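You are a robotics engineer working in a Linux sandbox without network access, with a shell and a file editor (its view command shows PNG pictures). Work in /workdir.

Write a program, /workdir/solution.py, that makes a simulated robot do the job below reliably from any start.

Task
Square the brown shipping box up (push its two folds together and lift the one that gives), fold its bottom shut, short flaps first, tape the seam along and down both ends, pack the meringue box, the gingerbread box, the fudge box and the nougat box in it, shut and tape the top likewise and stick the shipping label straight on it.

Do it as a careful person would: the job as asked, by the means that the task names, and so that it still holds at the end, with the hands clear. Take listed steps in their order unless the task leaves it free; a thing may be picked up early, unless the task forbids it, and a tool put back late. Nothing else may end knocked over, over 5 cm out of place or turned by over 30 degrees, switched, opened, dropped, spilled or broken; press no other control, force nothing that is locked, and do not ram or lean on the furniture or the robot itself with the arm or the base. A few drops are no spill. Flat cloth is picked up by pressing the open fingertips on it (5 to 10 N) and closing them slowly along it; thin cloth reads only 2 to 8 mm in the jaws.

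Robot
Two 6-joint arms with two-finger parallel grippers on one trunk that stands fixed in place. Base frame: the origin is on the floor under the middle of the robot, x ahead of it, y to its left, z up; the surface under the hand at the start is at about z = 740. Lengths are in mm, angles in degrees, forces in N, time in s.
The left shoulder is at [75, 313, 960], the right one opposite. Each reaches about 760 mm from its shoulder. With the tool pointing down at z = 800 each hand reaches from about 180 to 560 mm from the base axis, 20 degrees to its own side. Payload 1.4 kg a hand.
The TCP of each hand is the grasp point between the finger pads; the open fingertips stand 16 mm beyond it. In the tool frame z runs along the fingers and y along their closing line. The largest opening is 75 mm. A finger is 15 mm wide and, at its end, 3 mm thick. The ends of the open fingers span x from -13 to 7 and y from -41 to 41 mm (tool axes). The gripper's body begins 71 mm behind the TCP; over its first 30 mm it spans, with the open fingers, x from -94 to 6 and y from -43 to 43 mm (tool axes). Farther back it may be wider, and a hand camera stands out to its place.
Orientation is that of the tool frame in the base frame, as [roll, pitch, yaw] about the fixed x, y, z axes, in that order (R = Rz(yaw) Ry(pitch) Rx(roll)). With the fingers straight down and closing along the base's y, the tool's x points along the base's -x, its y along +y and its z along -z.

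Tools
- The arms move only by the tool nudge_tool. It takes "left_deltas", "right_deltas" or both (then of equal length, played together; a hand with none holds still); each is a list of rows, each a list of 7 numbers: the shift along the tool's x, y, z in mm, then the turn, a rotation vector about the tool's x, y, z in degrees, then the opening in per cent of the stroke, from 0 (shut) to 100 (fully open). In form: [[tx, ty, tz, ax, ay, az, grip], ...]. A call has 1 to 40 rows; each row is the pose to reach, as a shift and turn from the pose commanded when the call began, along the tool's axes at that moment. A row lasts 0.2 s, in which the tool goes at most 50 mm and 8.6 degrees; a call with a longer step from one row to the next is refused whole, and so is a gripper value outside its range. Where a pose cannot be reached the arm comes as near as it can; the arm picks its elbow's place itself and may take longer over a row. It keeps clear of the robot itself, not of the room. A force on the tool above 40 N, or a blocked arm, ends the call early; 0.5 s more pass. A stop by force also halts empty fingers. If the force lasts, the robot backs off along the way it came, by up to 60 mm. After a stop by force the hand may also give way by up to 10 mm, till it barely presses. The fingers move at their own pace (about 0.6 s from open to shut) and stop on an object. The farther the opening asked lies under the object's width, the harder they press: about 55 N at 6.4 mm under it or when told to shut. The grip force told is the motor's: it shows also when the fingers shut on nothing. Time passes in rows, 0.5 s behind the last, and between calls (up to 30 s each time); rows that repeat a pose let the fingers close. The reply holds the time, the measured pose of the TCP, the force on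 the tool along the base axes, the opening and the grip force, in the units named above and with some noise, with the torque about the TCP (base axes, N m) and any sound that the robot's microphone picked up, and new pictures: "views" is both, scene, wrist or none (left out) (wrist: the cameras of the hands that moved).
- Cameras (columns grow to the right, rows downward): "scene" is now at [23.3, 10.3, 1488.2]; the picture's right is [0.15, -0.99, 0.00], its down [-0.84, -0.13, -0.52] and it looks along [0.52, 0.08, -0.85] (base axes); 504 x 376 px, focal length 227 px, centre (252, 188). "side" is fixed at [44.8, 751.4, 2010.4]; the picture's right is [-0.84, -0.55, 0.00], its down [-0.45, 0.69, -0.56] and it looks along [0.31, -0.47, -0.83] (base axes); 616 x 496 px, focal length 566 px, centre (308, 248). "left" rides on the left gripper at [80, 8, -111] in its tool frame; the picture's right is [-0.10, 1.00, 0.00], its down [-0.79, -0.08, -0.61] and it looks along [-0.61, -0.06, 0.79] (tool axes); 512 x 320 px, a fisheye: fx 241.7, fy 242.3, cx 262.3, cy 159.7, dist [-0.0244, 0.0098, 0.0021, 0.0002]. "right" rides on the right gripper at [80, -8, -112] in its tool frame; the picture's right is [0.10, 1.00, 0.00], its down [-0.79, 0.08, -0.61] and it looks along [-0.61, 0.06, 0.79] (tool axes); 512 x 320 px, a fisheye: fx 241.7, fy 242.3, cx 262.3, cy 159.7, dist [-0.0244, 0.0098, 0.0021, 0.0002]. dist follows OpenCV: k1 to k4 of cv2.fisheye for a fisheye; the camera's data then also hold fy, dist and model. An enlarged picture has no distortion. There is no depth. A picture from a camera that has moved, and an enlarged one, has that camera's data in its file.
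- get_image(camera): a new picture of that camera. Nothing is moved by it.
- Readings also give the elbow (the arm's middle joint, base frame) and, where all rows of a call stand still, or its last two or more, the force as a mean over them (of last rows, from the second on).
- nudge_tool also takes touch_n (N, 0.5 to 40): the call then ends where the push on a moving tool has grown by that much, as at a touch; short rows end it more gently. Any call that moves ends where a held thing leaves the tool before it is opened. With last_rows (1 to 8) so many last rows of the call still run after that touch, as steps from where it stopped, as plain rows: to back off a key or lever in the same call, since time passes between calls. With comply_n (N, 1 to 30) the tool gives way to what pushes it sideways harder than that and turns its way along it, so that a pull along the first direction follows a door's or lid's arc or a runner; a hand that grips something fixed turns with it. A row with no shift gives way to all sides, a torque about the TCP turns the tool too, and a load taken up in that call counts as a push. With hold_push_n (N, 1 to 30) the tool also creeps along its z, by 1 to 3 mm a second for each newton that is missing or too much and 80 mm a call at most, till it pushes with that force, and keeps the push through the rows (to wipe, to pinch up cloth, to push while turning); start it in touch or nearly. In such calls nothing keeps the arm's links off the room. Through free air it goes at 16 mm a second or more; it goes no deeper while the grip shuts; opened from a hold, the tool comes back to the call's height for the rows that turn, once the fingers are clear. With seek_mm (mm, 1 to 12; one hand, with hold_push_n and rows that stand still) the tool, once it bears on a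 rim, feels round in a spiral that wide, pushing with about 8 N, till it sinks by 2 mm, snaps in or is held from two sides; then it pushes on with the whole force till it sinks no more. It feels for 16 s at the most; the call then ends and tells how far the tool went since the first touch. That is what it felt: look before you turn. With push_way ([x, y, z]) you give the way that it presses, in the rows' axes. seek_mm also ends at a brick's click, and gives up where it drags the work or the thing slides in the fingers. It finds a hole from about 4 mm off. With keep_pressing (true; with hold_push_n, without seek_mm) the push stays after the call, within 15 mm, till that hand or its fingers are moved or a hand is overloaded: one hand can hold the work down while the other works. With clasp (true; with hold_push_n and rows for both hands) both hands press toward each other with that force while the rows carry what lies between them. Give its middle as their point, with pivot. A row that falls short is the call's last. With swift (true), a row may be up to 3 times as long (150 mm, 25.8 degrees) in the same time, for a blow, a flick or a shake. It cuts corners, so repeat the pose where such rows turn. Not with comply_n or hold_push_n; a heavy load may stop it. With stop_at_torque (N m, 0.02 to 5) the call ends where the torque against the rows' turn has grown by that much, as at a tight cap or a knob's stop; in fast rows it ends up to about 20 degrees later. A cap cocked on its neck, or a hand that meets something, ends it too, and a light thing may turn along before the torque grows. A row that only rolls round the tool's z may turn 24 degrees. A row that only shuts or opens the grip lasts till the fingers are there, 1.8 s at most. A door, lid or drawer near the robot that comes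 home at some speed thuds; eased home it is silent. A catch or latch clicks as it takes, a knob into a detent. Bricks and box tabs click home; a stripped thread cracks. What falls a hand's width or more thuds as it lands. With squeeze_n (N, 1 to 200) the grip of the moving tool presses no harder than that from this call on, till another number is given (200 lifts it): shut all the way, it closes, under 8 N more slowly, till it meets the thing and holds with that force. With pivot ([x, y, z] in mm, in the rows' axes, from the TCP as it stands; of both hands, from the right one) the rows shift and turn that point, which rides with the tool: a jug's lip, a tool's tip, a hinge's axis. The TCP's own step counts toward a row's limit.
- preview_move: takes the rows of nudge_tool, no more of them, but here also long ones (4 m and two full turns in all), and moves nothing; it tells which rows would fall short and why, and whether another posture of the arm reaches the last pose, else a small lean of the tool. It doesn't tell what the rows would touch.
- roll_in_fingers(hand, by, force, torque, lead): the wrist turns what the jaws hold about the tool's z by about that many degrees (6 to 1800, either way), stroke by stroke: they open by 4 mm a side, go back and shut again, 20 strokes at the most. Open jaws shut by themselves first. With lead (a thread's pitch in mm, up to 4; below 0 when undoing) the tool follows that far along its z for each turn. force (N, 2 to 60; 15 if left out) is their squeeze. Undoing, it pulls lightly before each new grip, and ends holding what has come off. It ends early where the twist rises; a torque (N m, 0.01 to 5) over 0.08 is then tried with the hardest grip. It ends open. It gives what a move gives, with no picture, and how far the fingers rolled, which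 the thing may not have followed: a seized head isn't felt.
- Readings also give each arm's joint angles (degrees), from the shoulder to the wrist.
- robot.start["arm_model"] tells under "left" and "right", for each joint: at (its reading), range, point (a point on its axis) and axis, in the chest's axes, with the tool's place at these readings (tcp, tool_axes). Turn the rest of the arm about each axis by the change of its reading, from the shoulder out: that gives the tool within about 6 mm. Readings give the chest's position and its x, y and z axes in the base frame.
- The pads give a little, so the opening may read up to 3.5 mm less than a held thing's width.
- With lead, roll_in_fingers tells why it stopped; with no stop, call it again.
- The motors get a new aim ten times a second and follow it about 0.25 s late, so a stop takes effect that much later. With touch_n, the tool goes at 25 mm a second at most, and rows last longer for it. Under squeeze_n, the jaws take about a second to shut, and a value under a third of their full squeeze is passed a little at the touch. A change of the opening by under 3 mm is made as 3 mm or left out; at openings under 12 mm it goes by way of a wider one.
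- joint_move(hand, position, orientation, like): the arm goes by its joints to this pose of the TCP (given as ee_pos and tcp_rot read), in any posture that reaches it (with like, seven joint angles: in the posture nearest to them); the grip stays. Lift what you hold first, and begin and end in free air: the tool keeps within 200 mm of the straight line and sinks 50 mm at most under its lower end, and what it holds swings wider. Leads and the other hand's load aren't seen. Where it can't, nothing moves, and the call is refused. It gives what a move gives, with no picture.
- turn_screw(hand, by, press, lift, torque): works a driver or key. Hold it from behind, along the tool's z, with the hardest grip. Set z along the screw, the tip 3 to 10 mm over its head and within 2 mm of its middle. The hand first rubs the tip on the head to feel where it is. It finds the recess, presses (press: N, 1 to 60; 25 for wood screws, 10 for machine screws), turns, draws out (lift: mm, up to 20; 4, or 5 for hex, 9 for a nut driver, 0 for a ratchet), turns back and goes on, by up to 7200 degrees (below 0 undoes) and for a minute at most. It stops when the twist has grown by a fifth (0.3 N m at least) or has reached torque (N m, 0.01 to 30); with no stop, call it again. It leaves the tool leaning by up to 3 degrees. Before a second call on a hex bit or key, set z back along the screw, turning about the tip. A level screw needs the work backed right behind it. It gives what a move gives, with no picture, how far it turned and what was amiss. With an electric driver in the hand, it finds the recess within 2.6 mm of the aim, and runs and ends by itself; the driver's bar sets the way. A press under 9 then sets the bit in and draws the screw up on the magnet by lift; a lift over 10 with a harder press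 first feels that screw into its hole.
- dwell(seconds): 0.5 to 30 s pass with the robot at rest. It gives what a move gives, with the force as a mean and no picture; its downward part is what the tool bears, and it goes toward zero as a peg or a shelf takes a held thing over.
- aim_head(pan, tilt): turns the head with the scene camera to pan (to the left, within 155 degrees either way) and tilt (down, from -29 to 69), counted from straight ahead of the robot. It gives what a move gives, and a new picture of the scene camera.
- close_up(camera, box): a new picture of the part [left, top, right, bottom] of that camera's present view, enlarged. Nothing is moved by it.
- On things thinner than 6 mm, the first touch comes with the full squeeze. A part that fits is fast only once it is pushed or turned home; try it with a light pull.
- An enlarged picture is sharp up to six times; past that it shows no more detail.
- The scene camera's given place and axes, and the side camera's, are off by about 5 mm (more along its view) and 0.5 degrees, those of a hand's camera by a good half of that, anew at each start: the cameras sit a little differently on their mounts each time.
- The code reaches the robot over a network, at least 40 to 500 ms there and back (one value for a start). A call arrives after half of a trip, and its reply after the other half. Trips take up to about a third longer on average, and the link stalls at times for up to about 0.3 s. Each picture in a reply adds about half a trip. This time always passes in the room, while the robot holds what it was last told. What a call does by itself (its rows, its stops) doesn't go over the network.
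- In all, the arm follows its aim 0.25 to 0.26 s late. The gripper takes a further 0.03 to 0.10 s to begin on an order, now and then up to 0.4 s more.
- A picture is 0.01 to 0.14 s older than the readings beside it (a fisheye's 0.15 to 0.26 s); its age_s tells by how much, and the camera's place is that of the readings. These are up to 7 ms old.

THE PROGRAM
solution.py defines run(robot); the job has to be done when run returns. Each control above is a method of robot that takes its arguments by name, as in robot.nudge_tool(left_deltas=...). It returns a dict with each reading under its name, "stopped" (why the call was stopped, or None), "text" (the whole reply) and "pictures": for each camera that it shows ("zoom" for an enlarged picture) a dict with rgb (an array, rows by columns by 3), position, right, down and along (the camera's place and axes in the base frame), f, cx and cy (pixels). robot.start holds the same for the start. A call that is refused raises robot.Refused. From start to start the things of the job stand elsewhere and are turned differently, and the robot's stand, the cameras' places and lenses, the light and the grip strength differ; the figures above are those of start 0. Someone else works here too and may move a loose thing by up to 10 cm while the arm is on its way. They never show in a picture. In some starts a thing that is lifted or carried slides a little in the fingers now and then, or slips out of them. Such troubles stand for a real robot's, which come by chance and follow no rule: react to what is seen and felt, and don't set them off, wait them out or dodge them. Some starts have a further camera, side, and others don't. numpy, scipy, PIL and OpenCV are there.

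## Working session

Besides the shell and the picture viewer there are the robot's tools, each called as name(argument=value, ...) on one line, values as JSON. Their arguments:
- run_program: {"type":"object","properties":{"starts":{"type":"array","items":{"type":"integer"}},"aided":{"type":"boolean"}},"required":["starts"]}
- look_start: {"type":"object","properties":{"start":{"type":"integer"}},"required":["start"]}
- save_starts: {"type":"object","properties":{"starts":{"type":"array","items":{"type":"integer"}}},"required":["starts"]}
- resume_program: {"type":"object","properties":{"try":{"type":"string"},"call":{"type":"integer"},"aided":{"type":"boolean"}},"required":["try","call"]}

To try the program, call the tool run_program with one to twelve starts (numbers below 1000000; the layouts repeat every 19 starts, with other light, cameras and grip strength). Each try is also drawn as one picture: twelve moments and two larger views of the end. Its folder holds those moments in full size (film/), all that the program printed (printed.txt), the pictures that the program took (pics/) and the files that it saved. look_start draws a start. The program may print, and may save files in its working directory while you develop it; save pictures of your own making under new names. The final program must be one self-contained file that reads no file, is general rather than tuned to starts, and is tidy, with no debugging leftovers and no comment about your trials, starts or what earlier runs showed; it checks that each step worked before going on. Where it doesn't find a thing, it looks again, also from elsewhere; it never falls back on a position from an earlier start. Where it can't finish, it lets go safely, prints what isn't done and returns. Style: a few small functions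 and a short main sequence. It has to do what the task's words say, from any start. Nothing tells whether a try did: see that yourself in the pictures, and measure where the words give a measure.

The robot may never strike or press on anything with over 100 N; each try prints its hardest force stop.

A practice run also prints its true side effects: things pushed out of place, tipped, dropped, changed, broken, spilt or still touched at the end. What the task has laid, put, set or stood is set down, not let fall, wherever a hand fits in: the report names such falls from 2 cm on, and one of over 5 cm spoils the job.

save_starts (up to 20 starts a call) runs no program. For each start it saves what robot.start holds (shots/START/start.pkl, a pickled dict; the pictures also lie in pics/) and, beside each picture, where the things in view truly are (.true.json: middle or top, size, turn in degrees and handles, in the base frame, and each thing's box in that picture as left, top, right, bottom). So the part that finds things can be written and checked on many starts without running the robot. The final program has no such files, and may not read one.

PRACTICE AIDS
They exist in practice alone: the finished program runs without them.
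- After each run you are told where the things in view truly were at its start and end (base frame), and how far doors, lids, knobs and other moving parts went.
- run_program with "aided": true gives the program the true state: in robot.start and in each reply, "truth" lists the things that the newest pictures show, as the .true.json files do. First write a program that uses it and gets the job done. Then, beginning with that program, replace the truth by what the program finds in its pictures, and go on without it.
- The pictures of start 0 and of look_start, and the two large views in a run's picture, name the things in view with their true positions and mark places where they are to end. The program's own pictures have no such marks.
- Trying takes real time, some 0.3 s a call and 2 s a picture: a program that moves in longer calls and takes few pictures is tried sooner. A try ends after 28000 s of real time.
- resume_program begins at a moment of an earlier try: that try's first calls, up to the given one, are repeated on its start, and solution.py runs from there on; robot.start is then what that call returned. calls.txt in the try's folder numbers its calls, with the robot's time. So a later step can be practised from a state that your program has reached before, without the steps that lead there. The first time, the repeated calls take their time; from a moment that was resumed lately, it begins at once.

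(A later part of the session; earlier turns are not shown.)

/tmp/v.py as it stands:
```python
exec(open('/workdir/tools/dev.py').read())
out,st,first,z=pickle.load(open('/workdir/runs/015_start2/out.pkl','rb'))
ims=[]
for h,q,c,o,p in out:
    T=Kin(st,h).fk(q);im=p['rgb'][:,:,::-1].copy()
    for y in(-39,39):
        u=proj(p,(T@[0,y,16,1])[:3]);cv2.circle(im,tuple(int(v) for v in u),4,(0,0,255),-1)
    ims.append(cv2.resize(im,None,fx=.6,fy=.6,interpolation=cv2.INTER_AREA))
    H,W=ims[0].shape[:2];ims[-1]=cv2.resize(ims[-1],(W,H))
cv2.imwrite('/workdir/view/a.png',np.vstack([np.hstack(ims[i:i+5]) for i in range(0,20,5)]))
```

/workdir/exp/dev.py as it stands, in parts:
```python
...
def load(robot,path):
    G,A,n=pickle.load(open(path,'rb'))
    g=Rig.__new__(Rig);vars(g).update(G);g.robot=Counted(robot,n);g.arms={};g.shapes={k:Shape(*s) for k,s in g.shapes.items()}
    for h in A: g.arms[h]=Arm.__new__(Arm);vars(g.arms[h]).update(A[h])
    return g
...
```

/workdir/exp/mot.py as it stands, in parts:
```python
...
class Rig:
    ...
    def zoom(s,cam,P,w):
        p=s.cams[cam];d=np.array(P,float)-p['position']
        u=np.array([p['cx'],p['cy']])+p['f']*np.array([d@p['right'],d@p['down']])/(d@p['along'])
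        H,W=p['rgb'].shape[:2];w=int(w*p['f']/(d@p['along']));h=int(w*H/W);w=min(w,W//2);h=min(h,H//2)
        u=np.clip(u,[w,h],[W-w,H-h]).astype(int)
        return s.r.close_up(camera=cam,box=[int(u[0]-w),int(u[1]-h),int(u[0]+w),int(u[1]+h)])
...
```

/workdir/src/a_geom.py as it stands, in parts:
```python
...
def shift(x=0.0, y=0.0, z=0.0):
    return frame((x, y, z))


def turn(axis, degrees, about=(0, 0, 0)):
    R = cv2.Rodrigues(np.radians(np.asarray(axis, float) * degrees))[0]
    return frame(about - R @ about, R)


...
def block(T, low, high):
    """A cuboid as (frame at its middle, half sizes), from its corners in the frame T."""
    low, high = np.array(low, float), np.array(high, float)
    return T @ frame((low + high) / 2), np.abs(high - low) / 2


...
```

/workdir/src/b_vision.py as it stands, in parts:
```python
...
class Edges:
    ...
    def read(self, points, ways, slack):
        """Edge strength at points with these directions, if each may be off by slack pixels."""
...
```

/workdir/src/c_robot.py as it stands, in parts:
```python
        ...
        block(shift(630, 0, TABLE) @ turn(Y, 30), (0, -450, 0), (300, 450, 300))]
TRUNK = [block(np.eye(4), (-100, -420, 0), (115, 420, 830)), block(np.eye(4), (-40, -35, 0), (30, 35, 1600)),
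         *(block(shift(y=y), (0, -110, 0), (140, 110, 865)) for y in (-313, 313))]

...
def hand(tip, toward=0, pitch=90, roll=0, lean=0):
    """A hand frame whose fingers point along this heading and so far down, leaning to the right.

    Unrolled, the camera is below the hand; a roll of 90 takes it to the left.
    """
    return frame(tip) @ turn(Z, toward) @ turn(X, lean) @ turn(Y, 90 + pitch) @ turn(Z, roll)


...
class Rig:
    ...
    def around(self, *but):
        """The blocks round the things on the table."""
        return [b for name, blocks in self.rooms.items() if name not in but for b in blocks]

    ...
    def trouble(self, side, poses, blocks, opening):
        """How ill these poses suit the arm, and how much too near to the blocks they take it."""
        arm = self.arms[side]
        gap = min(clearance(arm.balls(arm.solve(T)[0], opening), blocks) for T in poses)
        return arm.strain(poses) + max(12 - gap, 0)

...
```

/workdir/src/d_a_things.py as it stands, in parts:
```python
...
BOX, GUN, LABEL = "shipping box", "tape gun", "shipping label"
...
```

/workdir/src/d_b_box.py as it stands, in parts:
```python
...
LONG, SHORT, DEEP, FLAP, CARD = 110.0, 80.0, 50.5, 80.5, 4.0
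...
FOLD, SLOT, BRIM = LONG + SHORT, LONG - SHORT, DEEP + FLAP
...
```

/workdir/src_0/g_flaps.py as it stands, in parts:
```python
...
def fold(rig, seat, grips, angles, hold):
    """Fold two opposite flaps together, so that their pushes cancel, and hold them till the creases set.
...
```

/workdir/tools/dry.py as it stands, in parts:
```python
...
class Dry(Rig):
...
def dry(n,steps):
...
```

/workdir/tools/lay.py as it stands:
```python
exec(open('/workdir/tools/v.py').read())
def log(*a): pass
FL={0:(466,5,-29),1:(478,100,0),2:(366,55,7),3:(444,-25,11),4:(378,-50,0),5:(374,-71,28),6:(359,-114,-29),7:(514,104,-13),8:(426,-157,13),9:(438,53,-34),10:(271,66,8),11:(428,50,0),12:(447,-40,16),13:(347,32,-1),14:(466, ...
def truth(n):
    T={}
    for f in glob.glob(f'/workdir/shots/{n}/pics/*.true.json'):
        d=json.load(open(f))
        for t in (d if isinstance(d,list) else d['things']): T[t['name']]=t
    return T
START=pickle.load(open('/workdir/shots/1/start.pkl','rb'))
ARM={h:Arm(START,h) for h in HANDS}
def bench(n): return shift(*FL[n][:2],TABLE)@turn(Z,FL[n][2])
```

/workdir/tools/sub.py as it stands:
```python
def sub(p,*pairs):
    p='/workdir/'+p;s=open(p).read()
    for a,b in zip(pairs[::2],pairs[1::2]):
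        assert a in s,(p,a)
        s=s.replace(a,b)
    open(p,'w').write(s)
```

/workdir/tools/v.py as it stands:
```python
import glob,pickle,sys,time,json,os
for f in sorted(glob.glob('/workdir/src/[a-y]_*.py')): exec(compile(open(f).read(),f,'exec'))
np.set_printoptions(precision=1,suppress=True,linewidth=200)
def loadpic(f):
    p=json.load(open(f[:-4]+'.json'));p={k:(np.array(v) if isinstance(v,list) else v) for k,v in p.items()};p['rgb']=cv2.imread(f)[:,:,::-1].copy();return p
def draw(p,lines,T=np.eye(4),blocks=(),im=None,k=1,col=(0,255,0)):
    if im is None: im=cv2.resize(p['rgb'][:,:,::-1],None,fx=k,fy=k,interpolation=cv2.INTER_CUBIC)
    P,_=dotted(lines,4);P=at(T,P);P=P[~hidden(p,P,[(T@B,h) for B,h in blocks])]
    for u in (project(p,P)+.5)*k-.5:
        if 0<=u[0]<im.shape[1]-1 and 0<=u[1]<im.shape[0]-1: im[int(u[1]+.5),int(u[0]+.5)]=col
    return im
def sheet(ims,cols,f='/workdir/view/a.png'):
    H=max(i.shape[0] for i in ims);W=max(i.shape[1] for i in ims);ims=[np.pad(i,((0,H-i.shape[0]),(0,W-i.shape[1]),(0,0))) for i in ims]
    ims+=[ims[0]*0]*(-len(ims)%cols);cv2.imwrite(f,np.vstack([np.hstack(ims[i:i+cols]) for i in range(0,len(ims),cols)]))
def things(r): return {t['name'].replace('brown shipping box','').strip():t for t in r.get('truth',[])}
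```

```bash
cd /workdir; cat src/f_clasp.py src/g_flaps.py src/h_gun.py
```

```text
# ---------------------------------------------------------------- turning the box

def upend(rig, hold, half, landing, sweep, roll):
    """Clasp the box between shut tips off its middle and lift it, so that it swings round under them.

    hold and landing are frames midway between the tips, which are half apart from them along y;
    sweep is how far the box's corners lie from there, and roll how far it rolls on over the edge that lands first.
    """
    def tips(T, tilt, gap=0):
        return {side: T @ shift(y=way * (half + CARD + 2 + gap)) @ turn(Y, tilt) @ hand((0, 0, 0), -45 * way, 0)
                for side, way in WAYS.items()}

    def carry(T, tilt, force, speed, height=None):
        T = T if height is None else shift(z=TABLE + height - T[2, 3]) @ T
        rig.move(tips(T, tilt), speed, {side: -way * force * T[:3, 1] for side, way in WAYS.items()})

    first = easiest((45, 55, 35, 65), lambda tilt: max(
        rig.trouble(side, [T], rig.around(BOX), 0) for side, T in tips(hold, tilt, 20).items()))
    rig.grip(dict.fromkeys(HANDS, 0))
    rig.travel({side: shift(z=70) @ T for side, T in tips(hold, first, 35).items()})
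    confirm(rig, BOX)
    rig.move(tips(hold, first, 20), 100)
    rig.settle(*HANDS)
    carry(hold, first, 0, 40)
    carry(hold, first, 7, 40)
    dev(rig, "clasp")
    above = landing @ shift(-roll)
    carry(between(hold, above, 0.3), 45, 7, 40, sweep - 25)
    dev(rig, "lift!")
    carry(between(hold, above, 0.6), 45, 7, 25, sweep + 12)
    rig.rest(2)
    carry(above, 72, 6, 40, sweep + 12)
    dev(rig, "turned!")
    carry(between(above, landing, 0.2), 72, 6, 30, sweep - 3)
    carry(landing, 72, 6, 30, sweep - 3 - roll / 3)
    dev(rig, "lower")
    carry(shift(z=-6) @ landing, 72, 5, 30)
    dev(rig, "down")
    carry(shift(z=-3) @ landing, 72, 0, 60)
    rig.move(tips(landing, 72, 25), 60)
    rig.move({side: shift(z=70) @ T for side, T in tips(landing, 60, 60).items()})


def stand_up(rig):
    """Stand the squared box on its top flaps."""
    bench, skew = find_lying(rig, (90, 84, 96))
    spot = station(rig, *FOLDING)
    spot[2, 3] = TABLE + BRIM
    upend(rig, bench @ shift(-33, SHORT * (1 - cos(skew)), SHORT + CARD), LONG, spot @ shift(z=33), 185, 20)
    rig.remember(BOX, spot, box_shape(STANDING), [box_room()])
    rig.park()
    find_box(rig, OPEN, OPEN)


def turn_over(rig):
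    """Turn the box end over end, from its open flaps onto its taped bottom."""
    seat, _ = find_box(rig, SHUT, OPEN)
    spot, across = station(rig, TAPING[0] - 25, TAPING[1]) @ shift(z=LID - BRIM), turn(Z, -90)
    upend(rig, seat @ across @ shift(-25, 0, -37), SHORT, spot @ across @ shift(25, 0, 39), 167, 75)
    rig.remember(BOX, spot @ shift(y=-25), box_shape(STANDING), [box_room()])
    rig.park()
    find_box(rig, OPEN, SHUT)

# ---------------------------------------------------------------- the flaps

FAR, NEAR, UPRIGHT = (2, 84, 22), (0, 84, 22), (0, 25, 62)   # pinches: the wall, how far left of its middle, how steep


def pinching(seat, pinch, angle=0, out=0, above=0):
    """The left hand on a long flap that is folded by this angle."""
    wall, along, pitch = pinch
    return seat @ STANDING @ flap_frame(wall, angle) @ hand(((wall - 1) * (along + out), 0, 52 + above), 90 * wall, pitch)


def take_flap(rig, seat, pinch, angle):
    rig.grip({"left": 36})
    rig.travel({"left": pinching(seat, pinch, angle, 15, 55)})
    rig.settle("left")
    rig.move({"left": pinching(seat, pinch, angle)}, 50)
    rig.settle("left")
    rig.grip({"left": 0})
    dev(rig, "pinch %.1f" % rig.opening("left"))
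    check(1.2 < rig.opening("left") < 7, "the fingers missed the flap")


def bend(rig, seat, pinch, first):
    """Take a long flap and roll it in as far as the arm allows; returns that angle."""
    take_flap(rig, seat, pinch, first)
    angle = next((a for a in range(78, 54, -4) if rig.arms["left"].strain(pinching(seat, pinch, a)) < 9), 54)
    rig.move({"left": [pinching(seat, pinch, a) for a in np.linspace(first, angle, 6)]}, 60, {"left": -5 * Z})
    dev(rig, "bent %d" % angle)
    return angle


def leave_flap(rig, seat, pinch, angle):
    rig.ease({"left": pinching(seat, pinch, angle)})
    rig.grip({"left": 26})
    off = pinching(seat, pinch, angle, 32, 12) if pinch != UPRIGHT else pinching(seat, pinch, angle, 10, 25)
    rig.move({"left": [off, shift(z=55) @ pinching(seat, pinch, angle / 2, 35, 20)]}, 100)


def drag(rig, seat, spot, pinch, angle):
    """Drag the box to a spot by its pinched flap, and let go."""
    rig.ease({"left": [shift(z=8) @ pinching(between(seat, spot, t), pinch, angle) for t in np.linspace(0, 1, 5)]}, 50)
    rig.reach({"left": pinching(spot, pinch, angle)}, most=4)
    dev(rig, "moved!")
    leave_flap(rig, spot, pinch, angle)
    rig.remember(BOX, spot, rig.shapes[BOX], [box_room()])
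    rig.park()


def bring_box(rig, place, upper, lower, flaps=(0, 2)):
    """Find the box, and drag it to a station unless it is there; returns its seat and its flaps' angles."""
    for _ in range(3):
        seat, upper = find_box(rig, upper, lower, flaps)
        spot, angle = station(rig, *place), upper[0]
        if angle > 75 or (np.abs((spot - seat)[:2, 3]) < (18, 28)).all() and apart(seat, spot)[1] < 7:
            return seat, upper
        pinch = NEAR if angle > 25 else UPRIGHT
        take_flap(rig, seat, pinch, angle)
        drag(rig, seat, spot, pinch, angle)
    raise Miss("the box can't be brought to its place")


def fold_short(rig, lower):
    """Fold both short flaps together, so that their pushes cancel, and hold them far in till the creases set."""
    def hands(angle, gap=0):
        return {side: seat @ hand(at(STANDING @ flap_frame(wall, angle), (0, -CARD - gap, 58)), 0, pitch, lean=lean)
                for side, wall, pitch, lean in (("left", 3, 68, -26), ("right", 1, 60, 26))}

    seat, upper = bring_box(rig, FOLDING, OPEN, lower, range(4))
    first = max(min(upper[1::2]), 0)
    rig.grip(dict.fromkeys(HANDS, 0))
    rig.travel({side: shift(z=55) @ T for side, T in hands(first, 18).items()})
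    confirm(rig, BOX)
    rig.move(hands(first, 18), 100)
    rig.settle(*HANDS)
    rig.move(hands(first), 40)
    angles = [first] + [a for a in (10, 20, 30, 45, 60, 75, 90, 105, 120, 132, 136) if a > first]
    for before, angle in zip(angles, angles[1:]):
        swivels = {side: turn(way * seat[:3, 0], angle - before) for side, way in WAYS.items()}
        rig.move(hands(angle), 40, {side: at(swivels[side], rig.arms[side].firmer(9)) for side in HANDS})
        if angle in (30, 90, 120): dev(rig, "f%d" % angle)
    rig.rest(15)
    dev(rig, "held!")
    rig.ease(hands(96), 40)
    rig.move({side: frame(way * 60 * seat[:3, 1] + 130 * Z) @ rig.goal(side) for side, way in WAYS.items()})
    rig.park()
    check(min(find_box(rig, TUCKED, lower, (1, 3))[1][1::2]) > 68, "the short flaps don't stay in")


def fold_long(rig, lower):
    """Crease both long flaps and drag the box to where it is taped. The short flaps would jam them, so they are kept down."""
    def presser(angle, gap=0):
        return seat @ hand(at(STANDING @ flap_frame(2, angle), (-10, -CARD - gap, 63)), 0, 55)

    seat, upper = bring_box(rig, FOLDING, TUCKED, lower)
    holder, angle = seat @ hand((-22, 0, DEEP - 4), 0, 60), upper[2]
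    rig.grip({"right": 75})
    if angle < 28:
        rig.travel({"right": shift(z=25) @ holder @ shift(z=-100)})
        confirm(rig, BOX)
        rig.move({"right": shift(z=10) @ holder @ shift(z=-40)})
        rig.settle("right")
        rig.reach({"right": holder})
        dev(rig, "hold")
        angle = bend(rig, seat, FAR, angle)
        rig.ease({"right": [shift(z=45) @ holder @ shift(z=-25), shift(z=20) @ presser(angle)]}, 120)
        rig.settle("right")
        rig.move({"right": presser(angle)}, 40)
        rig.move({"right": presser(angle), "left": pinching(seat, FAR, angle)}, push={"right": -7 * Z, "left": FREE})
        leave_flap(rig, seat, FAR, angle)
    else:
        rig.travel({"right": shift(z=60) @ presser(angle)})
        rig.move({"right": presser(angle)}, 40)
    rig.move({"right": presser(90)}, 40, {"right": -8 * Z})
    dev(rig, "flat!")
    angle = bend(rig, seat, NEAR, upper[0])
    rig.ease({"right": [presser(70), presser(52, 5), presser(52, 5) @ shift(z=-80)]})
    dev(rig, "rightoff")
    rig.rest(8)
    drag(rig, seat, station(rig, *TAPING), NEAR, 0.6 * angle)
    check(min(find_box(rig, CREASED, lower, (0, 2))[1]) > 28, "the long flaps don't stay in")

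# ---------------------------------------------------------------- the tape gun

GUN_BALLS = [(-48, 0, 0, 22), (-10, 0, 0, 22), (30, 0, 0, 22), (*ROLL, 60), (185, -10, 0, 36), (*ROLLER, 28)]
WIELD = hand((45, 0, -10), 0, 88, 180)                # the right hand's grasp for taping
VISE = turn(X, 180) @ hand((0, 0, -10), 0, 90, 180)   # the left hand's, from the other side
SWAP = aim((330, 0, 1130), -Y, X)                     # where the grasp is changed


def carrying(rig):
    """The right hand's grasp in which it reaches the gun's place on the table."""
    return easiest([hand((38, 0, -10), 0, pitch) for pitch in (72, 80, 62, 54)], lambda grasp: rig.trouble(
        "right", [shift(z=z) @ rig.places[GUN] @ grasp for z in (0, 110)], rig.around(GUN), 46))


def bear_gun(rig, side, grasp):
    check(17 < rig.opening(side) < 26, "the gun isn't in the fingers")
    rig.arms[side].hold(GUN, grasp, GUN_BALLS, ((100, 8, 0), 5.3), ROLLER)


def see_gun(rig, side):
    """Look how the gun sits in a hand; returns its pose."""
    arm, shape = rig.arms[side], SHAPES[GUN]
    rig.rest()
    guess = rig.pose(side) @ inv(arm.grasp)
    gun, fit = locate(Edges(rig.look(*middle(guess, shape))), shape.lines, guess, (12, 3, 10, 0, 12, 2), shape.solids,
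                      rig.blocks())
    log("see gun", side, (inv(guess) @ gun)[:3, 3], rotvec(inv(guess) @ gun), round(fit, 2))
    check(fit > 0.3, "the gun can't be made out in the hand")
    bear_gun(rig, side, inv(gun) @ rig.pose(side))
    return gun


def hand_over(rig, giver, grasp):
    """Let the other hand take the gun in the air."""
    taker = OTHER[giver]
    rig.travel({giver: SWAP @ rig.arms[giver].grasp})
    rig.settle(giver)
    T = see_gun(rig, giver) @ grasp
    rig.grip({taker: 52})
    rig.travel({taker: T @ shift(z=-65)})
    rig.settle(taker)
    rig.move({taker: T}, 50)
    rig.settle(taker)
    rig.grip({taker: 0})
    bear_gun(rig, taker, grasp)
    rig.arms[giver].hold()
    rig.ease({side: rig.goal(side) for side in HANDS})
    rig.grip({giver: 52})
    rig.move({giver: rig.goal(giver) @ shift(z=-65)}, 80)


def lift_gun(rig):
    gun = find(rig, GUN)
    grasp = carrying(rig)
    T = gun @ grasp
    rig.grip({"right": 46})
    rig.travel({"right": shift(z=110) @ T})
    confirm(rig, GUN, "right")
    rig.move({"right": shift(z=45) @ T})
    rig.settle("right")
    rig.move({"right": T}, 50)
    rig.settle("right")
    rig.grip({"right": 0})
    bear_gun(rig, "right", grasp)
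    rig.ease({"right": [shift(z=20) @ T, shift(-15, 0, 120) @ T]})


def hold_gun(rig, grasp):
    """Get the gun into the right hand in this grasp, with the left hand for a vise."""
    left, right = (rig.arms[side] for side in HANDS)
    if GUN not in (left.thing, right.thing):
        lift_gun(rig)
    for _ in range(3):
        if right.thing == GUN:
            rig.travel({"right": SWAP @ right.grasp})
            see_gun(rig, "right")
            far, angle = apart(right.grasp, grasp)
            if far < 14 and angle < 9:
                return rig.park("left")
            hand_over(rig, "right", VISE)
        hand_over(rig, "left", grasp)
    raise Miss("the gun doesn't sit right in the hand")


def put_gun(rig):
    """Lay the gun back in its place."""
    home, arm = rig.places[GUN], rig.arms["right"]
    hold_gun(rig, carrying(rig))
    T = home @ arm.grasp
    rig.travel({"right": shift(z=110) @ T})
    rig.move({"right": shift(z=22) @ T}, 100)
    rig.settle("right")
    rig.move({"right": T}, 25)
    arm.hold()
    rig.ease({"right": T})
    rig.rest()
    rig.grip({"right": 46})
    rig.move({"right": shift(z=90) @ T}, 100)
    rig.park()
    far, angle = apart(find(rig, GUN), home)
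    rig.remember(GUN, home, SHAPES[GUN])
    check(far < 25 and angle < 15, "the gun doesn't lie in its place")
```

```bash
cd /workdir; cat src/i_tape.py src/j_pack.py src/k_label.py src/m_main.py
```

```text
# ---------------------------------------------------------------- taping

# A seam frame lies on the middle of the seam: x toward the end nearer the robot, z up.
END, RIM = LONG + CARD, 12.0     # where the end walls are, and the roller's radius


def hold_shut(rig, seat):
    """Press both long flaps down with the left hand's two fingers."""
    holder = seat @ hand((0, 72, LID), -90, 45)
    aside = frame(-5 * seat[:3, 0])
    rig.grip({"left": 72})
    rig.travel({"left": aside @ shift(z=85) @ holder})
    confirm(rig, BOX)
    rig.settle("left")
    rig.move({"left": aside @ shift(z=45) @ holder}, 40)
    rig.move({"left": shift(z=20) @ holder}, 40, {"left": -10 * Z})
    rig.arms["left"].grip = 82
    rig.reach({"left": holder}, {"left": -15 * Z}, most=4)
    height = at(inv(holder @ turn(Y, -135)), rig.pose("left")[:3, 3])[2]
    dev(rig, "shut! %.1f" % height)
    check(height < 12, "the long flaps don't go down")


def hold_down(rig, seat):
    """Press on the taped top with the left hand's tips, so that the box stays while its end is taped."""
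    presser = seat @ hand((68, 15, LID + 2), -160, 45, -60)
    rig.grip({"left": 0})
    rig.travel({"left": shift(z=45) @ presser})
    rig.settle("left")
    rig.move({"left": presser}, 40)
    rig.reach({"left": presser}, {"left": -20 * Z}, most=4)


def let_go(rig, away):
    rig.ease({"left": [rig.goal("left"), shift(z=30) @ rig.goal("left") @ shift(z=-away)]})
    rig.park("left")


def run_tape(rig, seat, force):
    """Roll the tape up the far end, along the seam and down the near end, and cut it there."""
    seam, arm, wall = seat @ shift(z=LID) @ turn(Z, 90), rig.arms["right"], END + RIM

    def pose(s, z, slope):
        """The hand, with the roller at (s, z) and the handle rising at this slope behind it."""
        return seam @ aim((s, 0, z), Y, (-cos(slope), 0, -sin(slope))) @ frame(-ROLLER) @ arm.grasp

    def note(*a):
        log(a, at(inv(seam) @ rig.pose("right"), arm.point), "trim", seam[:3, :3].T @ arm.trim, rig.sounds.count("rip"), rig.sounds.count("snap"))

    def bring(s, z, slope, ahead=0, down=0, within=2):
        rig.reach({"right": pose(s, z, slope)}, {"right": seam[:3, :3] @ (ahead, 0, -down)}, within=within)
        note(s, z, slope, ahead, down)

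    def roll(s, z, slope, ahead=0, down=0):
        press = seam[:3, :3] @ (ahead, 0, -down)
        rig.move({"right": pose(s, z, slope)}, 30, {"right": press + arm.trim})
        arm.catch_up(press, 6)
        note(s, z, slope, ahead, down)

    rig.travel({"right": pose(-wall - 35, 10, 97)})
    hold_shut(rig, seat)
    bring(-wall - 14, -68, 97)
    bring(-wall - 1, -68, 97, within=4)
    rig.sounds = ""
    for z in (-68, -68, -57, -46, -35, -24, -13):
        roll(-wall, z, 97, force - 2)
    dev(rig, "wall1")
    check("rip" in rig.sounds, "the tape doesn't take")
    bring(-wall, -8, 97, 5, within=4)
    bring(-wall - 1, -6, 97, 0.01, within=4)
    bring(-wall - 2, 20, 97, within=3)
    bring(-99, 18, 97)
    for down in (2, 6, force):
        bring(-99, RIM, 97, 0, down)
    for s in range(-87, 107, 12):
        roll(s, RIM, np.interp(s, (-99, -20, 50, 100), (97, 72, 55, 47)), 0, force)
        if s == -15:
            dev(rig, "mid!")
            let_go(rig, 40)
        if s == 93:
            hold_down(rig, seat)
    bring(106, RIM + 1, 47, 0, 0.01, within=4)
    bring(wall + 8, RIM + 2, 47, within=3)
    bring(wall + 6, -15, 47)
    for ahead in (2, 5, force - 2):
        bring(wall, -15, 47, -ahead)
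    for z in (-27, -40, -53, -66):
        roll(wall, z, 47, 2 - force)
    dev(rig, "down!")
    for slope in (53, 59):
        bring(wall, -66, slope, -6, within=4)
    rig.ease({"right": [pose(wall + 30, -66, 60), pose(wall + 30, 40, 60)]}, 40)
    let_go(rig, 0)


def tape_gaps(rig, seat):
    """How many centimetres of the seam and of the near end show no tape."""
    picture, seam = rig.look(at(seat, 30 * Z), 150), seat @ shift(z=LID) @ turn(Z, 90)
    line = [(s, 0) for s in range(-100, 105, 10)] + [(END, z) for z in (-12, -22, -32)]
    tint = tints(picture, at(seam, [[(s, y, z) for y in (-12, -8, 8, 12, -44, -36, 36, 44)] for s, z in line]))
    orange = tint[..., 0] - tint[..., 1]
    contrast = orange[:, :4].mean(1) - orange[:, 4:].mean(1)
    log("tape", (100 * contrast).round())
    return np.sum(contrast < 0.07)


def tape(rig, lower):
    """Tape the upper end; where that leaves gaps, once more and harder."""
    seat, _ = bring_box(rig, TAPING, CREASED, lower)
    for force in (11, 14):
        hold_gun(rig, WIELD)
        run_tape(rig, seat, force)
        rig.park()
        seat, _ = find_box(rig, SHUT, lower)
        if tape_gaps(rig, seat) < 2:
            return
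    raise Miss("the tape has gaps")

# ---------------------------------------------------------------- packing

# Each hand packs two things side by side in the half of the box that is farther from it.
BERTHS = (("left", 29), ("left", -29), ("right", 29), ("right", -29))
FLOOR = 2 * CARD - LID                                # the height of the box's floor in its seat


def take_sweet(rig, name, side):
    """Pick a sweet box up by its long sides, with the hand slanting along it."""
    (length, width, height), _ = SWEETS[name]

    def grasp(pitch):
        return hand((length / 2 - 34, 0, max(height - 19, 12)), 0, pitch)

    ways = [(rig.places[name] @ turn(Z, way), pitch) for pitch in (57, 63, 51, 70, 45, 78, 39) for way in (0, 180)]
    place, pitch = easiest(ways, lambda way: rig.trouble(
        side, [shift(z=z) @ way[0] @ grasp(way[1]) for z in (0, 90)], rig.around(name), width + 24))
    T = place @ grasp(pitch)
    rig.grip({side: width + 24})
    rig.travel({side: shift(z=90) @ T})
    confirm(rig, name, side)
    rig.move({side: shift(z=32) @ T})
    rig.settle(side)
    rig.move({side: T}, 50)
    rig.settle(side)
    rig.grip({side: 0}, squeeze=22)
    rig.rest()
    dev(rig, "grip %.1f" % rig.opening(side))
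    check(abs(rig.opening(side) - width) < 6, f"the fingers missed the {name}")
    rig.arms[side].hold(name, grasp(pitch), [(x, 0, height / 2, 30) for x in (-28, 0, 28)])
    del rig.rooms[name]
    rig.move({side: shift(z=90) @ T}, 100)


def stow(rig, name, seat, side, row):
    """Set a held sweet box down in its berth; the slanting hand only just fits in."""
    (length, width, _), _ = SWEETS[name]
    base, arm = seat @ turn(Z, -90 * WAYS[side]), rig.arms[side]
    pitch = np.clip(-np.degrees(np.arcsin(arm.grasp[2, 2])), 53, 63)
    ends = at(hand((0, 0, 0), 0, pitch) @ inv(arm.grasp), [(-length / 2, 0, 0), (length / 2, 0, 0)])

    def pose(height, back=0, slant=0):
        T = base @ hand((68 - 1.1 * (pitch - 57) - back, row, height - ends[:, 2].min()), 0, pitch)
        return turn(np.cross(T[:3, 3] - arm.pivots[0], Z) * (1, 1, 0) / 450, slant, T[:3, 3]) @ T

    slant = easiest((0, 5, 10, 15, 20), lambda slant: arm.strain(pose(BRIM + 20, 20, slant)))
    way = [pose(BRIM + 20, 20, slant), pose(BRIM - 45, 4, slant / 3), pose(BRIM - 110), pose(FLOOR + 12)]
    rig.travel({side: way[0]})
    confirm(rig, BOX)
    for T in way:
        rig.move({side: T}, 60)
        rig.settle(side)
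        dev(rig, "in")
    rig.move({side: pose(FLOOR - 2)}, 25)
    rig.rest()
    high = rig.pose(side)[2, 3] - pose(FLOOR)[2, 3]
    dev(rig, "down! %.1f" % high)
    check(abs(rig.opening(side) - width) < 6 and high < 15, f"the {name} didn't get down to the box's floor")
    rig.grip({side: width + 9})
    arm.hold()
    rig.move({side: way[2::-1]}, 80)


def pack(rig, name):
    seat, _ = bring_box(rig, FOLDING, OPEN, SHUT)
    side = next((side for side in HANDS if rig.arms[side].thing == name), None)
    if not side:
        y = find(rig, name)[1, 3]
        side = max(rig.berths, key=lambda berth: WAYS[berth[0]] * y)[0]
        take_sweet(rig, name, side)
    berth = next(berth for berth in rig.berths if berth[0] == side)
    stow(rig, name, seat, *berth)
    rig.berths.remove(berth)
    rig.park()

# ---------------------------------------------------------------- the label

def take_label(rig, spot):
    """Pinch the label's free end at a slant, in a grasp that also suits its spot, and peel it off the feeder."""
    def way(grasp):
        places = (-40, 35), (-35, -8), (0, -8), (0, 0), (3, 25), (10, 55), (-20, 100)
        return [label @ shift(x, 0, z) @ grasp for x, z in places]

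    label = find(rig, LABEL)
    grasps = [hand((-41, 0, 12.5), 0, 30, roll) @ turn(Y, veer) for veer in (0, -15, 15, -30, 30) for roll in (-90, 90)]
    grasp = easiest(grasps, lambda grasp: rig.trouble("left", way(grasp) + [spot @ grasp], rig.around(LABEL, BOX), 42))
    above, before, under, on, *peeling = way(grasp)
    rig.grip({"left": 42})
    rig.travel({"left": above})
    rig.move({"left": before}, 80)
    confirm(rig, LABEL)
    rig.settle("left")
    rig.move({"left": under}, 30)
    rig.settle("left")
    rig.grip({"left": 14})
    rig.move({"left": on}, 30)
    rig.settle("left")
    rig.grip({"left": 0})
    dev(rig, "pinch! %.1f" % rig.opening("left"), label[:3, 3], 110)
    rig.arms["left"].hold(LABEL, grasp, [(x, 0, 0, 38) for x in (-19, 19)])
    rig.move({"left": peeling}, 30)
    rig.park()
    if label_shows(rig, label, 25)[1] > 0.75:
        rig.arms["left"].hold()
        raise Miss("the label stayed on the feeder")


def label_shows(rig, guess, spread):
    """Where a label lies near a guess, and how well its edges show."""
    T, fit = locate(Edges(rig.look(guess[:3, 3], 110)), SHAPES[LABEL].lines, guess, (spread, spread, 0, 0, 0, 20))
    log("label", (inv(guess) @ T)[:3, 3], round(apart(T, guess)[1], 1), round(fit, 2))
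    return T, fit


def lay_label(rig, label):
    """Lay the held label down, far end first, and press it on with the right hand's tips."""
    def held(x, z):
        return label @ shift(x, 0, z) @ grasp

    def dab(x):
        T = label @ hand((x, 0, 0), 60, 60)
        rig.ease({"right": [rig.goal("right"), shift(z=max(T[2, 3] + 16 - rig.goal("right")[2, 3], 0)) @ rig.goal("right")]})
        rig.move({"right": shift(z=14) @ T}, 80)
        rig.settle("right")
        rig.move({"right": T}, 30)
        rig.reach({"right": T}, {"right": -10 * Z})
        dev(rig, "dab", None, 110)

    grasp = rig.arms["left"].grasp
    rig.grip({"right": 0})
    rig.travel({"left": held(22, 100)})
    confirm(rig, BOX)
    for x, z in ((22, 62), (19, 50), (10, 30), (3, 12), (0, 2)):
        rig.move({"left": held(x, z)}, 30)
        rig.settle("left")
    dev(rig, "laid!", None, 130)
    rig.travel({"right": label @ hand((38, 0, 60), 60, 60)})
    dab(38)
    dab(5)
    rig.grip({"left": 13})
    rig.arms["left"].hold()
    rig.move({"left": [held(-35, 4), held(-50, 70)]}, 30)
    rig.park("left")
    dab(-38)
    rig.ease({"right": [rig.goal("right"), shift(z=40) @ rig.goal("right")]})
    rig.park()


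def stick_label(rig):
    """Stick the label on the left half of the top, along the seam."""
    middle_of_half = shift(SHORT / 2, 0, LID) @ turn(Z, -90)
    if rig.arms["left"].thing != LABEL:
        take_label(rig, rig.places[BOX] @ middle_of_half)
    lay_label(rig, find_box(rig, SHUT, SHUT)[0] @ middle_of_half)
    aimed = find_box(rig, SHUT, SHUT)[0] @ middle_of_half
    label, fit = label_shows(rig, aimed, 25)
    check(fit > 0.6 and apart(label, aimed)[1] < 8, "the label doesn't lie straight on the box")

# ---------------------------------------------------------------- the job

def look_round(rig):
    """Park the arms, learn the head's height over the table from the flat box, and find the things."""
    for side in HANDS:
        rig.anchor(side)
    rig.swing(dict.fromkeys(HANDS, PARKED))
    rig.camera = rig.note(rig.robot.aim_head(pan=0, tilt=55))["pictures"]["scene"]
    bench, _ = find_lying(rig, (3,))
    shape = lying(2)
    seen, _ = locate(Edges(rig.look(bench[:3, 3], 165)), shape.lines, bench, (12, 12, 18, 1, 1, 1), shape.solids, rig.blocks())
    rig.camera_error = shift(z=TABLE - seen[2, 3]) @ rig.camera_error
    log("camera z", TABLE - seen[2, 3])
    for name in SHAPES:
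        find(rig, name)


def closing(end, lower):
    return [(f"fold the {end}'s short flaps", fold_short, lower), (f"fold the {end}'s long flaps", fold_long, lower),
            (f"tape the {end}", tape, lower), ("put the tape gun back", put_gun)]


STEPS = [("find the things", look_round), *((f"calibrate the {side} arm", calibrate, side) for side in HANDS),
         ("square the box up", square_up), ("stand it bottom up", stand_up), *closing("bottom", OPEN),
         ("turn the box over", turn_over), *((f"pack the {name}", pack, name) for name in SWEETS),
         *closing("top", SHUT), ("stick the label on", stick_label)]


TRIES = 4


def attempt(rig, step, *arguments):
    """Try a step up to four times, with the hands drawn back in between; returns what went wrong last, if it failed."""
    trouble = None
    for _ in range(TRIES):
        try:
            if trouble:
                rig.withdraw()
            step(rig, *arguments)
            return None
        except (Miss, rig.robot.Refused) as miss:
            log("MISS", step.__name__, miss)
            trouble = str(miss)
    return trouble


def run(robot):
    rig = Rig(robot)
    for i, (name, step, *arguments) in enumerate(STEPS):
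        trouble = attempt(rig, step, *arguments)
        if trouble:
            attempt(rig, Rig.withdraw)
            if GUN in (arm.thing for arm in rig.arms.values()):
                attempt(rig, put_gun)
            print(f"Stopped, because {trouble}. Not done:", "; ".join(name for name, *_ in STEPS[i:]))
            return
```

```bash
cd /workdir; python3 - <<'E'
exec(open('tools/lay.py').read())
s,r,z,w,q=pickle.load(open('runs/085_start115/out.pkl','rb'))
print([p['rgb'].shape for p in z])
import glob
fs=sorted(glob.glob('runs/088_start1/pics/*.png'));print(fs[:14])
im=cv2.imread(fs[2]);print(im.shape)
cv2.imwrite('view/a.png',cv2.resize(im,None,fx=2,fy=2,interpolation=cv2.INTER_CUBIC))
E
```

```text
[(376, 504, 3), (376, 504, 3), (376, 504, 3)]
['runs/088_start1/pics/000_left.png', 'runs/088_start1/pics/000_right.png', 'runs/088_start1/pics/000_scene.png', 'runs/088_start1/pics/000_side.png', 'runs/088_start1/pics/004_scene.png', 'runs/088_start1/pics/005_zoom.png', 'runs/088_start1/pics/006_zoom.png', 'runs/088_start1/pics/007_zoom.png', 'runs/088_start1/pics/009_zoom.png', 'runs/088_start1/pics/010_zoom.png', 'runs/088_start1/pics/011_zoom.png', 'runs/088_start1/pics/012_zoom.png', 'runs/088_start1/pics/014_zoom.png', 'runs/088_start1/pics/015_zoom.png']
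(376, 504, 3)
```

View /workdir/view/a.png

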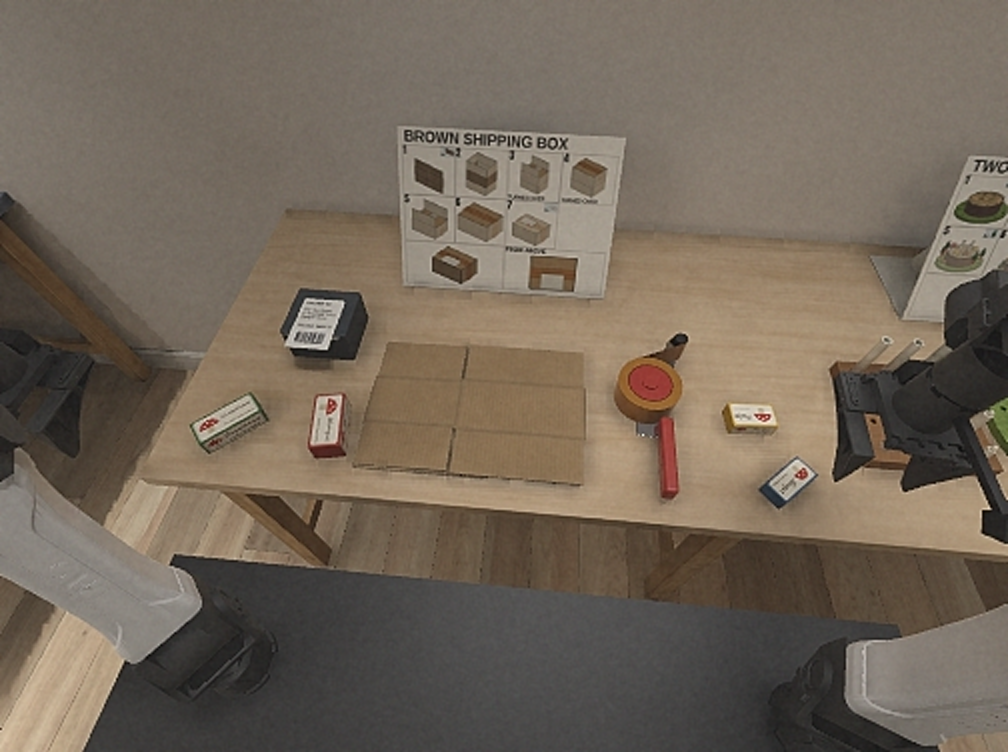

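```bash
cd /workdir; python3 - <<'E'
import cv2,glob,numpy as np
a=cv2.imread('runs/088_start1/pics/007_zoom.png')
fs=sorted(glob.glob('runs/088_start4/pics/*zoom.png'));print(fs)
b=cv2.imread(fs[2])
cv2.imwrite('view/a.png',np.vstack([cv2.resize(x[220:376,40:400],None,fx=3,fy=3,interpolation=cv2.INTER_CUBIC) for x in (a,b)]))
E
grep -n "" runs/088_start4/calls.txt | sed -n 17,30p | cut -c1-200
```

```text
['runs/088_start4/pics/005_zoom.png', 'runs/088_start4/pics/006_zoom.png', 'runs/088_start4/pics/007_zoom.png', 'runs/088_start4/pics/009_zoom.png', 'runs/088_start4/pics/010_zoom.png', 'runs/088_start4/pics/011_zoom.png', 'runs/088_start4/pics/012_zoom.png', 'runs/088_start4/pics/013_zoom.png', 'runs/088_start4/pics/014_zoom.png', 'runs/088_start4/pics/015_zoom.png', 'runs/088_start4/pics/017_zoom.png', 'runs/088_start4/pics/018_zoom.png', 'runs/088_start4/pics/019_zoom.png', 'runs/088_start4/pics/027_zoom.png', 'runs/088_start4/pics/034_zoom.png']
17:17 18.4 s close_up
18:18 25.3 s nudge_tool
19:19 29.1 s nudge_tool
20:20 33.4 s nudge_tool
21:21 34.5 s nudge_tool
22:22 35.7 s dwell
23:23 35.8 s close_up
24:24 37.2 s nudge_tool
25:25 38.2 s nudge_tool
26:26 39.6 s nudge_tool
27:27 40.4 s joint_move
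28:28 41.2 s joint_move
29:29 41.3 s close_up
30:30 42.1 s joint_move
```

View /workdir/view/a.png

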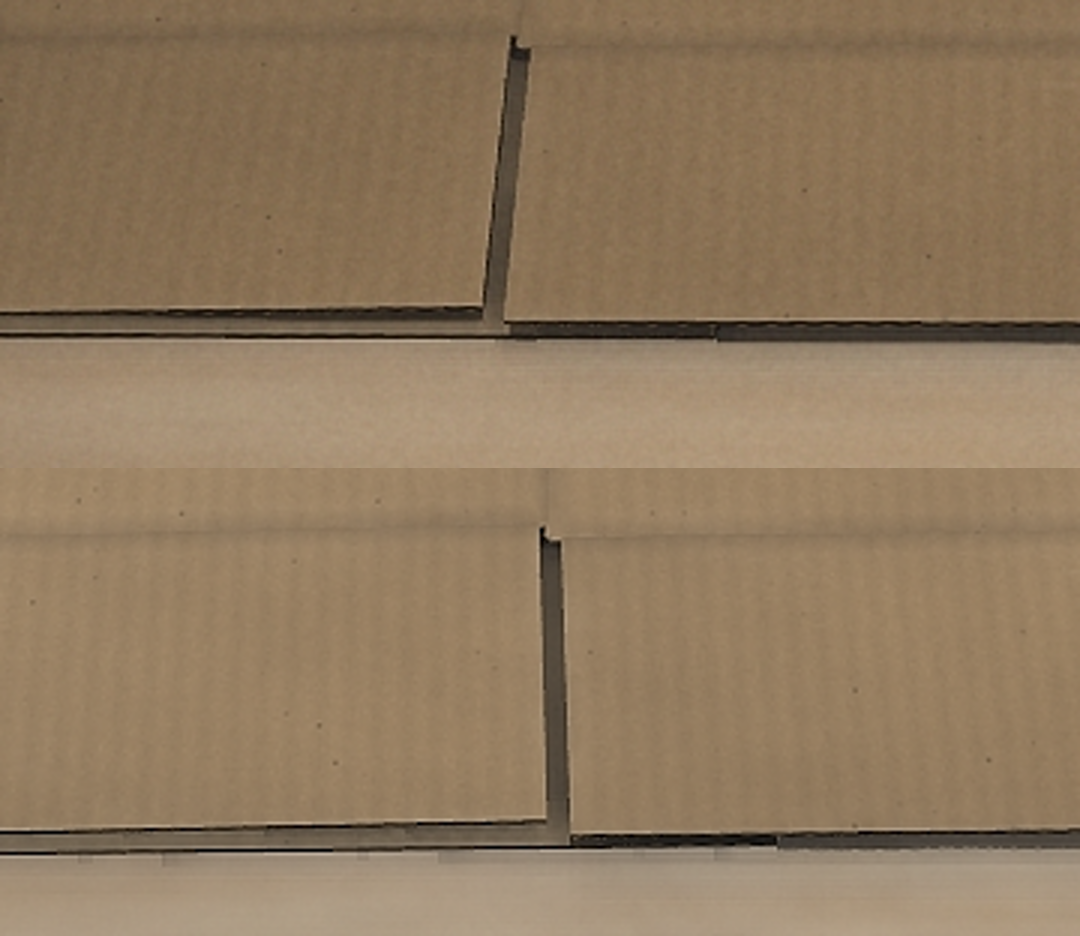

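```bash
cd /workdir
python3 - <<'E'
exec(open('tools/sub.py').read())
sub('src/c_robot.py','''TRUNK = [block(np.eye(4), (-100, -420, 0), (115, 420, 830)), block(np.eye(4), (-40, -35, 0), (30, 35, 1600)),
         *(block(shift(y=y), (0, -110, 0), (140, 110, 865)) for y in (-313, 313))]''','''TRUNK = [block(np.eye(4), (-100, -420, 0), (125, 420, 835)), block(np.eye(4), (-40, -35, 0), (30, 35, 1600)),
         *(block(shift(y=y), (0, -80, 0), (105, 80, 930)) for y in (-313, 313))]''')
E
cat > /tmp/p.py <<'E'
import sys;sys.argv=sys.argv[:1]
exec(open('/workdir/tools/dry.py').read())
print(ARM['left'].limits)
for n in range(19):
    g=Dry(n);b=bench(n);others=g.around(BOX);out=[]
    for end in(-1,1):
        def pin(out,z,way):
            across,veer,lean=way
            return b@shift(end*(BRIM-CARD+out),across,z)@turn(X,-lean)@turn(Z,90-90*end+veer)@hand((0,0,0),0,95+abs(veer)/2)@shift(x=-5)
        ways=[(a,v,l) for v in(0,-15,15,-30,30) for a in(100,80) for l in(10,20,0)]
        tr=[g.trouble('left',[pin(14,7,w),pin(-10,4,w),pin(0,60,w)],others,0)+8*i/len(ways) for i,w in enumerate(ways)]
        i=np.argmin(tr);out.append((end,ways[i],round(tr[i])))
    def pin(out,z,way):
        across,pitch,lean,veer=way
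        return b@hand((-(BRIM-CARD+out+2),across,z),veer,pitch,90,-lean)
    ways=[(a,p,l,v) for v in(0,-15,-30) for p in(62,68) for a in(90,70) for l in(10,20,0)]
    tr=[g.trouble('left',[pin(14,7,w),pin(-10,4,w),pin(0,60,w)],others,0)+8*i/len(ways) for i,w in enumerate(ways)]
    i=np.argmin(tr);out.append(('thin',ways[i],round(tr[i])))
    print(n,FL[n],*out)
E
python3 /tmp/p.py; sed -n '/^def hand_blocks/,/^def carried/p' src/c_robot.py | head -5; cat exp/sv.py
```

```text
[[-147.  -87.    3.  -87.    3. -117.]
 [ 172.  117.  174.   87.  177.  117.]]
0 (466, 5, -29) (-1, (80, -30, 0), 48) (1, (80, 0, 0), 191) ('thin', (90, 62, 10, 0), 0)
1 (478, 100, 0) (-1, (80, 30, 0), 15) (1, (100, 0, 20), 108) ('thin', (90, 62, 10, 0), 0)
2 (366, 55, 7) (-1, (100, 15, 10), 3) (1, (100, 0, 10), 0) ('thin', (90, 68, 0, 0), 2)
3 (444, -25, 11) (-1, (100, 15, 10), 3) (1, (100, 0, 20), 36) ('thin', (90, 62, 10, 0), 0)
4 (378, -50, 0) (-1, (100, 15, 10), 3) (1, (100, 0, 20), 26) ('thin', (90, 68, 10, 0), 1)
5 (374, -71, 28) (-1, (100, 0, 10), 0) (1, (100, 0, 0), 1) ('thin', (70, 68, 0, -15), 5)
6 (359, -114, -29) (-1, (80, 30, 0), 18) (1, (100, 0, 20), 152) ('thin', (90, 62, 10, 0), 0)
7 (514, 104, -13) (-1, (80, 30, 0), 43) (1, (100, 0, 0), 179) ('thin', (90, 62, 10, 0), 0)
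8 (426, -157, 13) (-1, (100, 0, 10), 0) (1, (100, 0, 20), 48) ('thin', (90, 62, 10, 0), 0)
9 (438, 53, -34) (-1, (80, -30, 0), 23) (1, (80, 0, 0), 150) ('thin', (90, 62, 10, 0), 0)
10 (271, 66, 8) (-1, (100, 0, 0), 1) (1, (100, 0, 10), 0) ('thin', (70, 68, 0, 0), 14)
11 (428, 50, 0) (-1, (100, 30, 10), 6) (1, (100, 0, 20), 59) ('thin', (90, 62, 10, 0), 0)
12 (447, -40, 16) (-1, (80, 0, 0), 3) (1, (100, 0, 20), 19) ('thin', (90, 62, 10, 0), 0)
13 (347, 32, -1) (-1, (100, 15, 0), 4) (1, (100, 0, 10), 0) ('thin', (90, 68, 0, 0), 2)
14 (466, -9, 17) (-1, (100, 15, 10), 3) (1, (80, 0, 20), 41) ('thin', (90, 62, 10, 0), 0)
15 (428, 50, 0) (-1, (100, 30, 10), 6) (1, (100, 0, 20), 59) ('thin', (90, 62, 10, 0), 0)
16 (486, -31, -4) (-1, (100, 30, 0), 7) (1, (100, 0, 20), 144) ('thin', (90, 62, 10, 0), 0)
17 (469, -58, 16) (-1, (100, 15, 10), 3) (1, (100, 0, 20), 63) ('thin', (90, 62, 10, 0), 0)
18 (378, 50, 0) (-1, (100, 30, 10), 6) (1, (100, 0, 20), 4) ('thin', (90, 68, 10, 0), 1)
def hand_blocks(T, opening=75):
    """The room that a hand takes up."""
    side = opening / 2
    return [block(T, low, high) for low, high in (
        ((-30, -side - 8, -35), (6, side + 8, 0)), ((-65, -side - 18, -60), (6, side + 18, -35)),
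import re
def survey(rig):
    a=rig.arms['left']
    for pitch,roll in ((85,0),(60,0),(85,90)):
      for z in (740,800):
        for y in (0,100,170,240,313,400):
            base=inv(a.chain(a.told)[0]);xs=np.arange(350,150,-5)
            Ts=[hand((x,y,z),0,pitch,roll) for x in xs]
            rows=[[*D[:3,3].tolist(),*rotvec(D).tolist(),0] for D in (base@T@shift(z=-TIP) for T in Ts)]
            try: t=rig.robot.preview_move(left_deltas=rows)['text']
            except Exception as e: t=str(e)
            m=re.search(r'row (\d+): ([^;]*)',t)
            if m: T=Ts[int(m[1])-1];log(pitch,roll,z,y,'x',T[0,3],'cam',at(T,(85,0,-130)),'wrist',at(T,(0,0,-186)),m[2][:50])
            else: log(pitch,roll,z,y,t[:200])
if NO==1: _steps.insert(4,('survey',survey));LAST+=1
```

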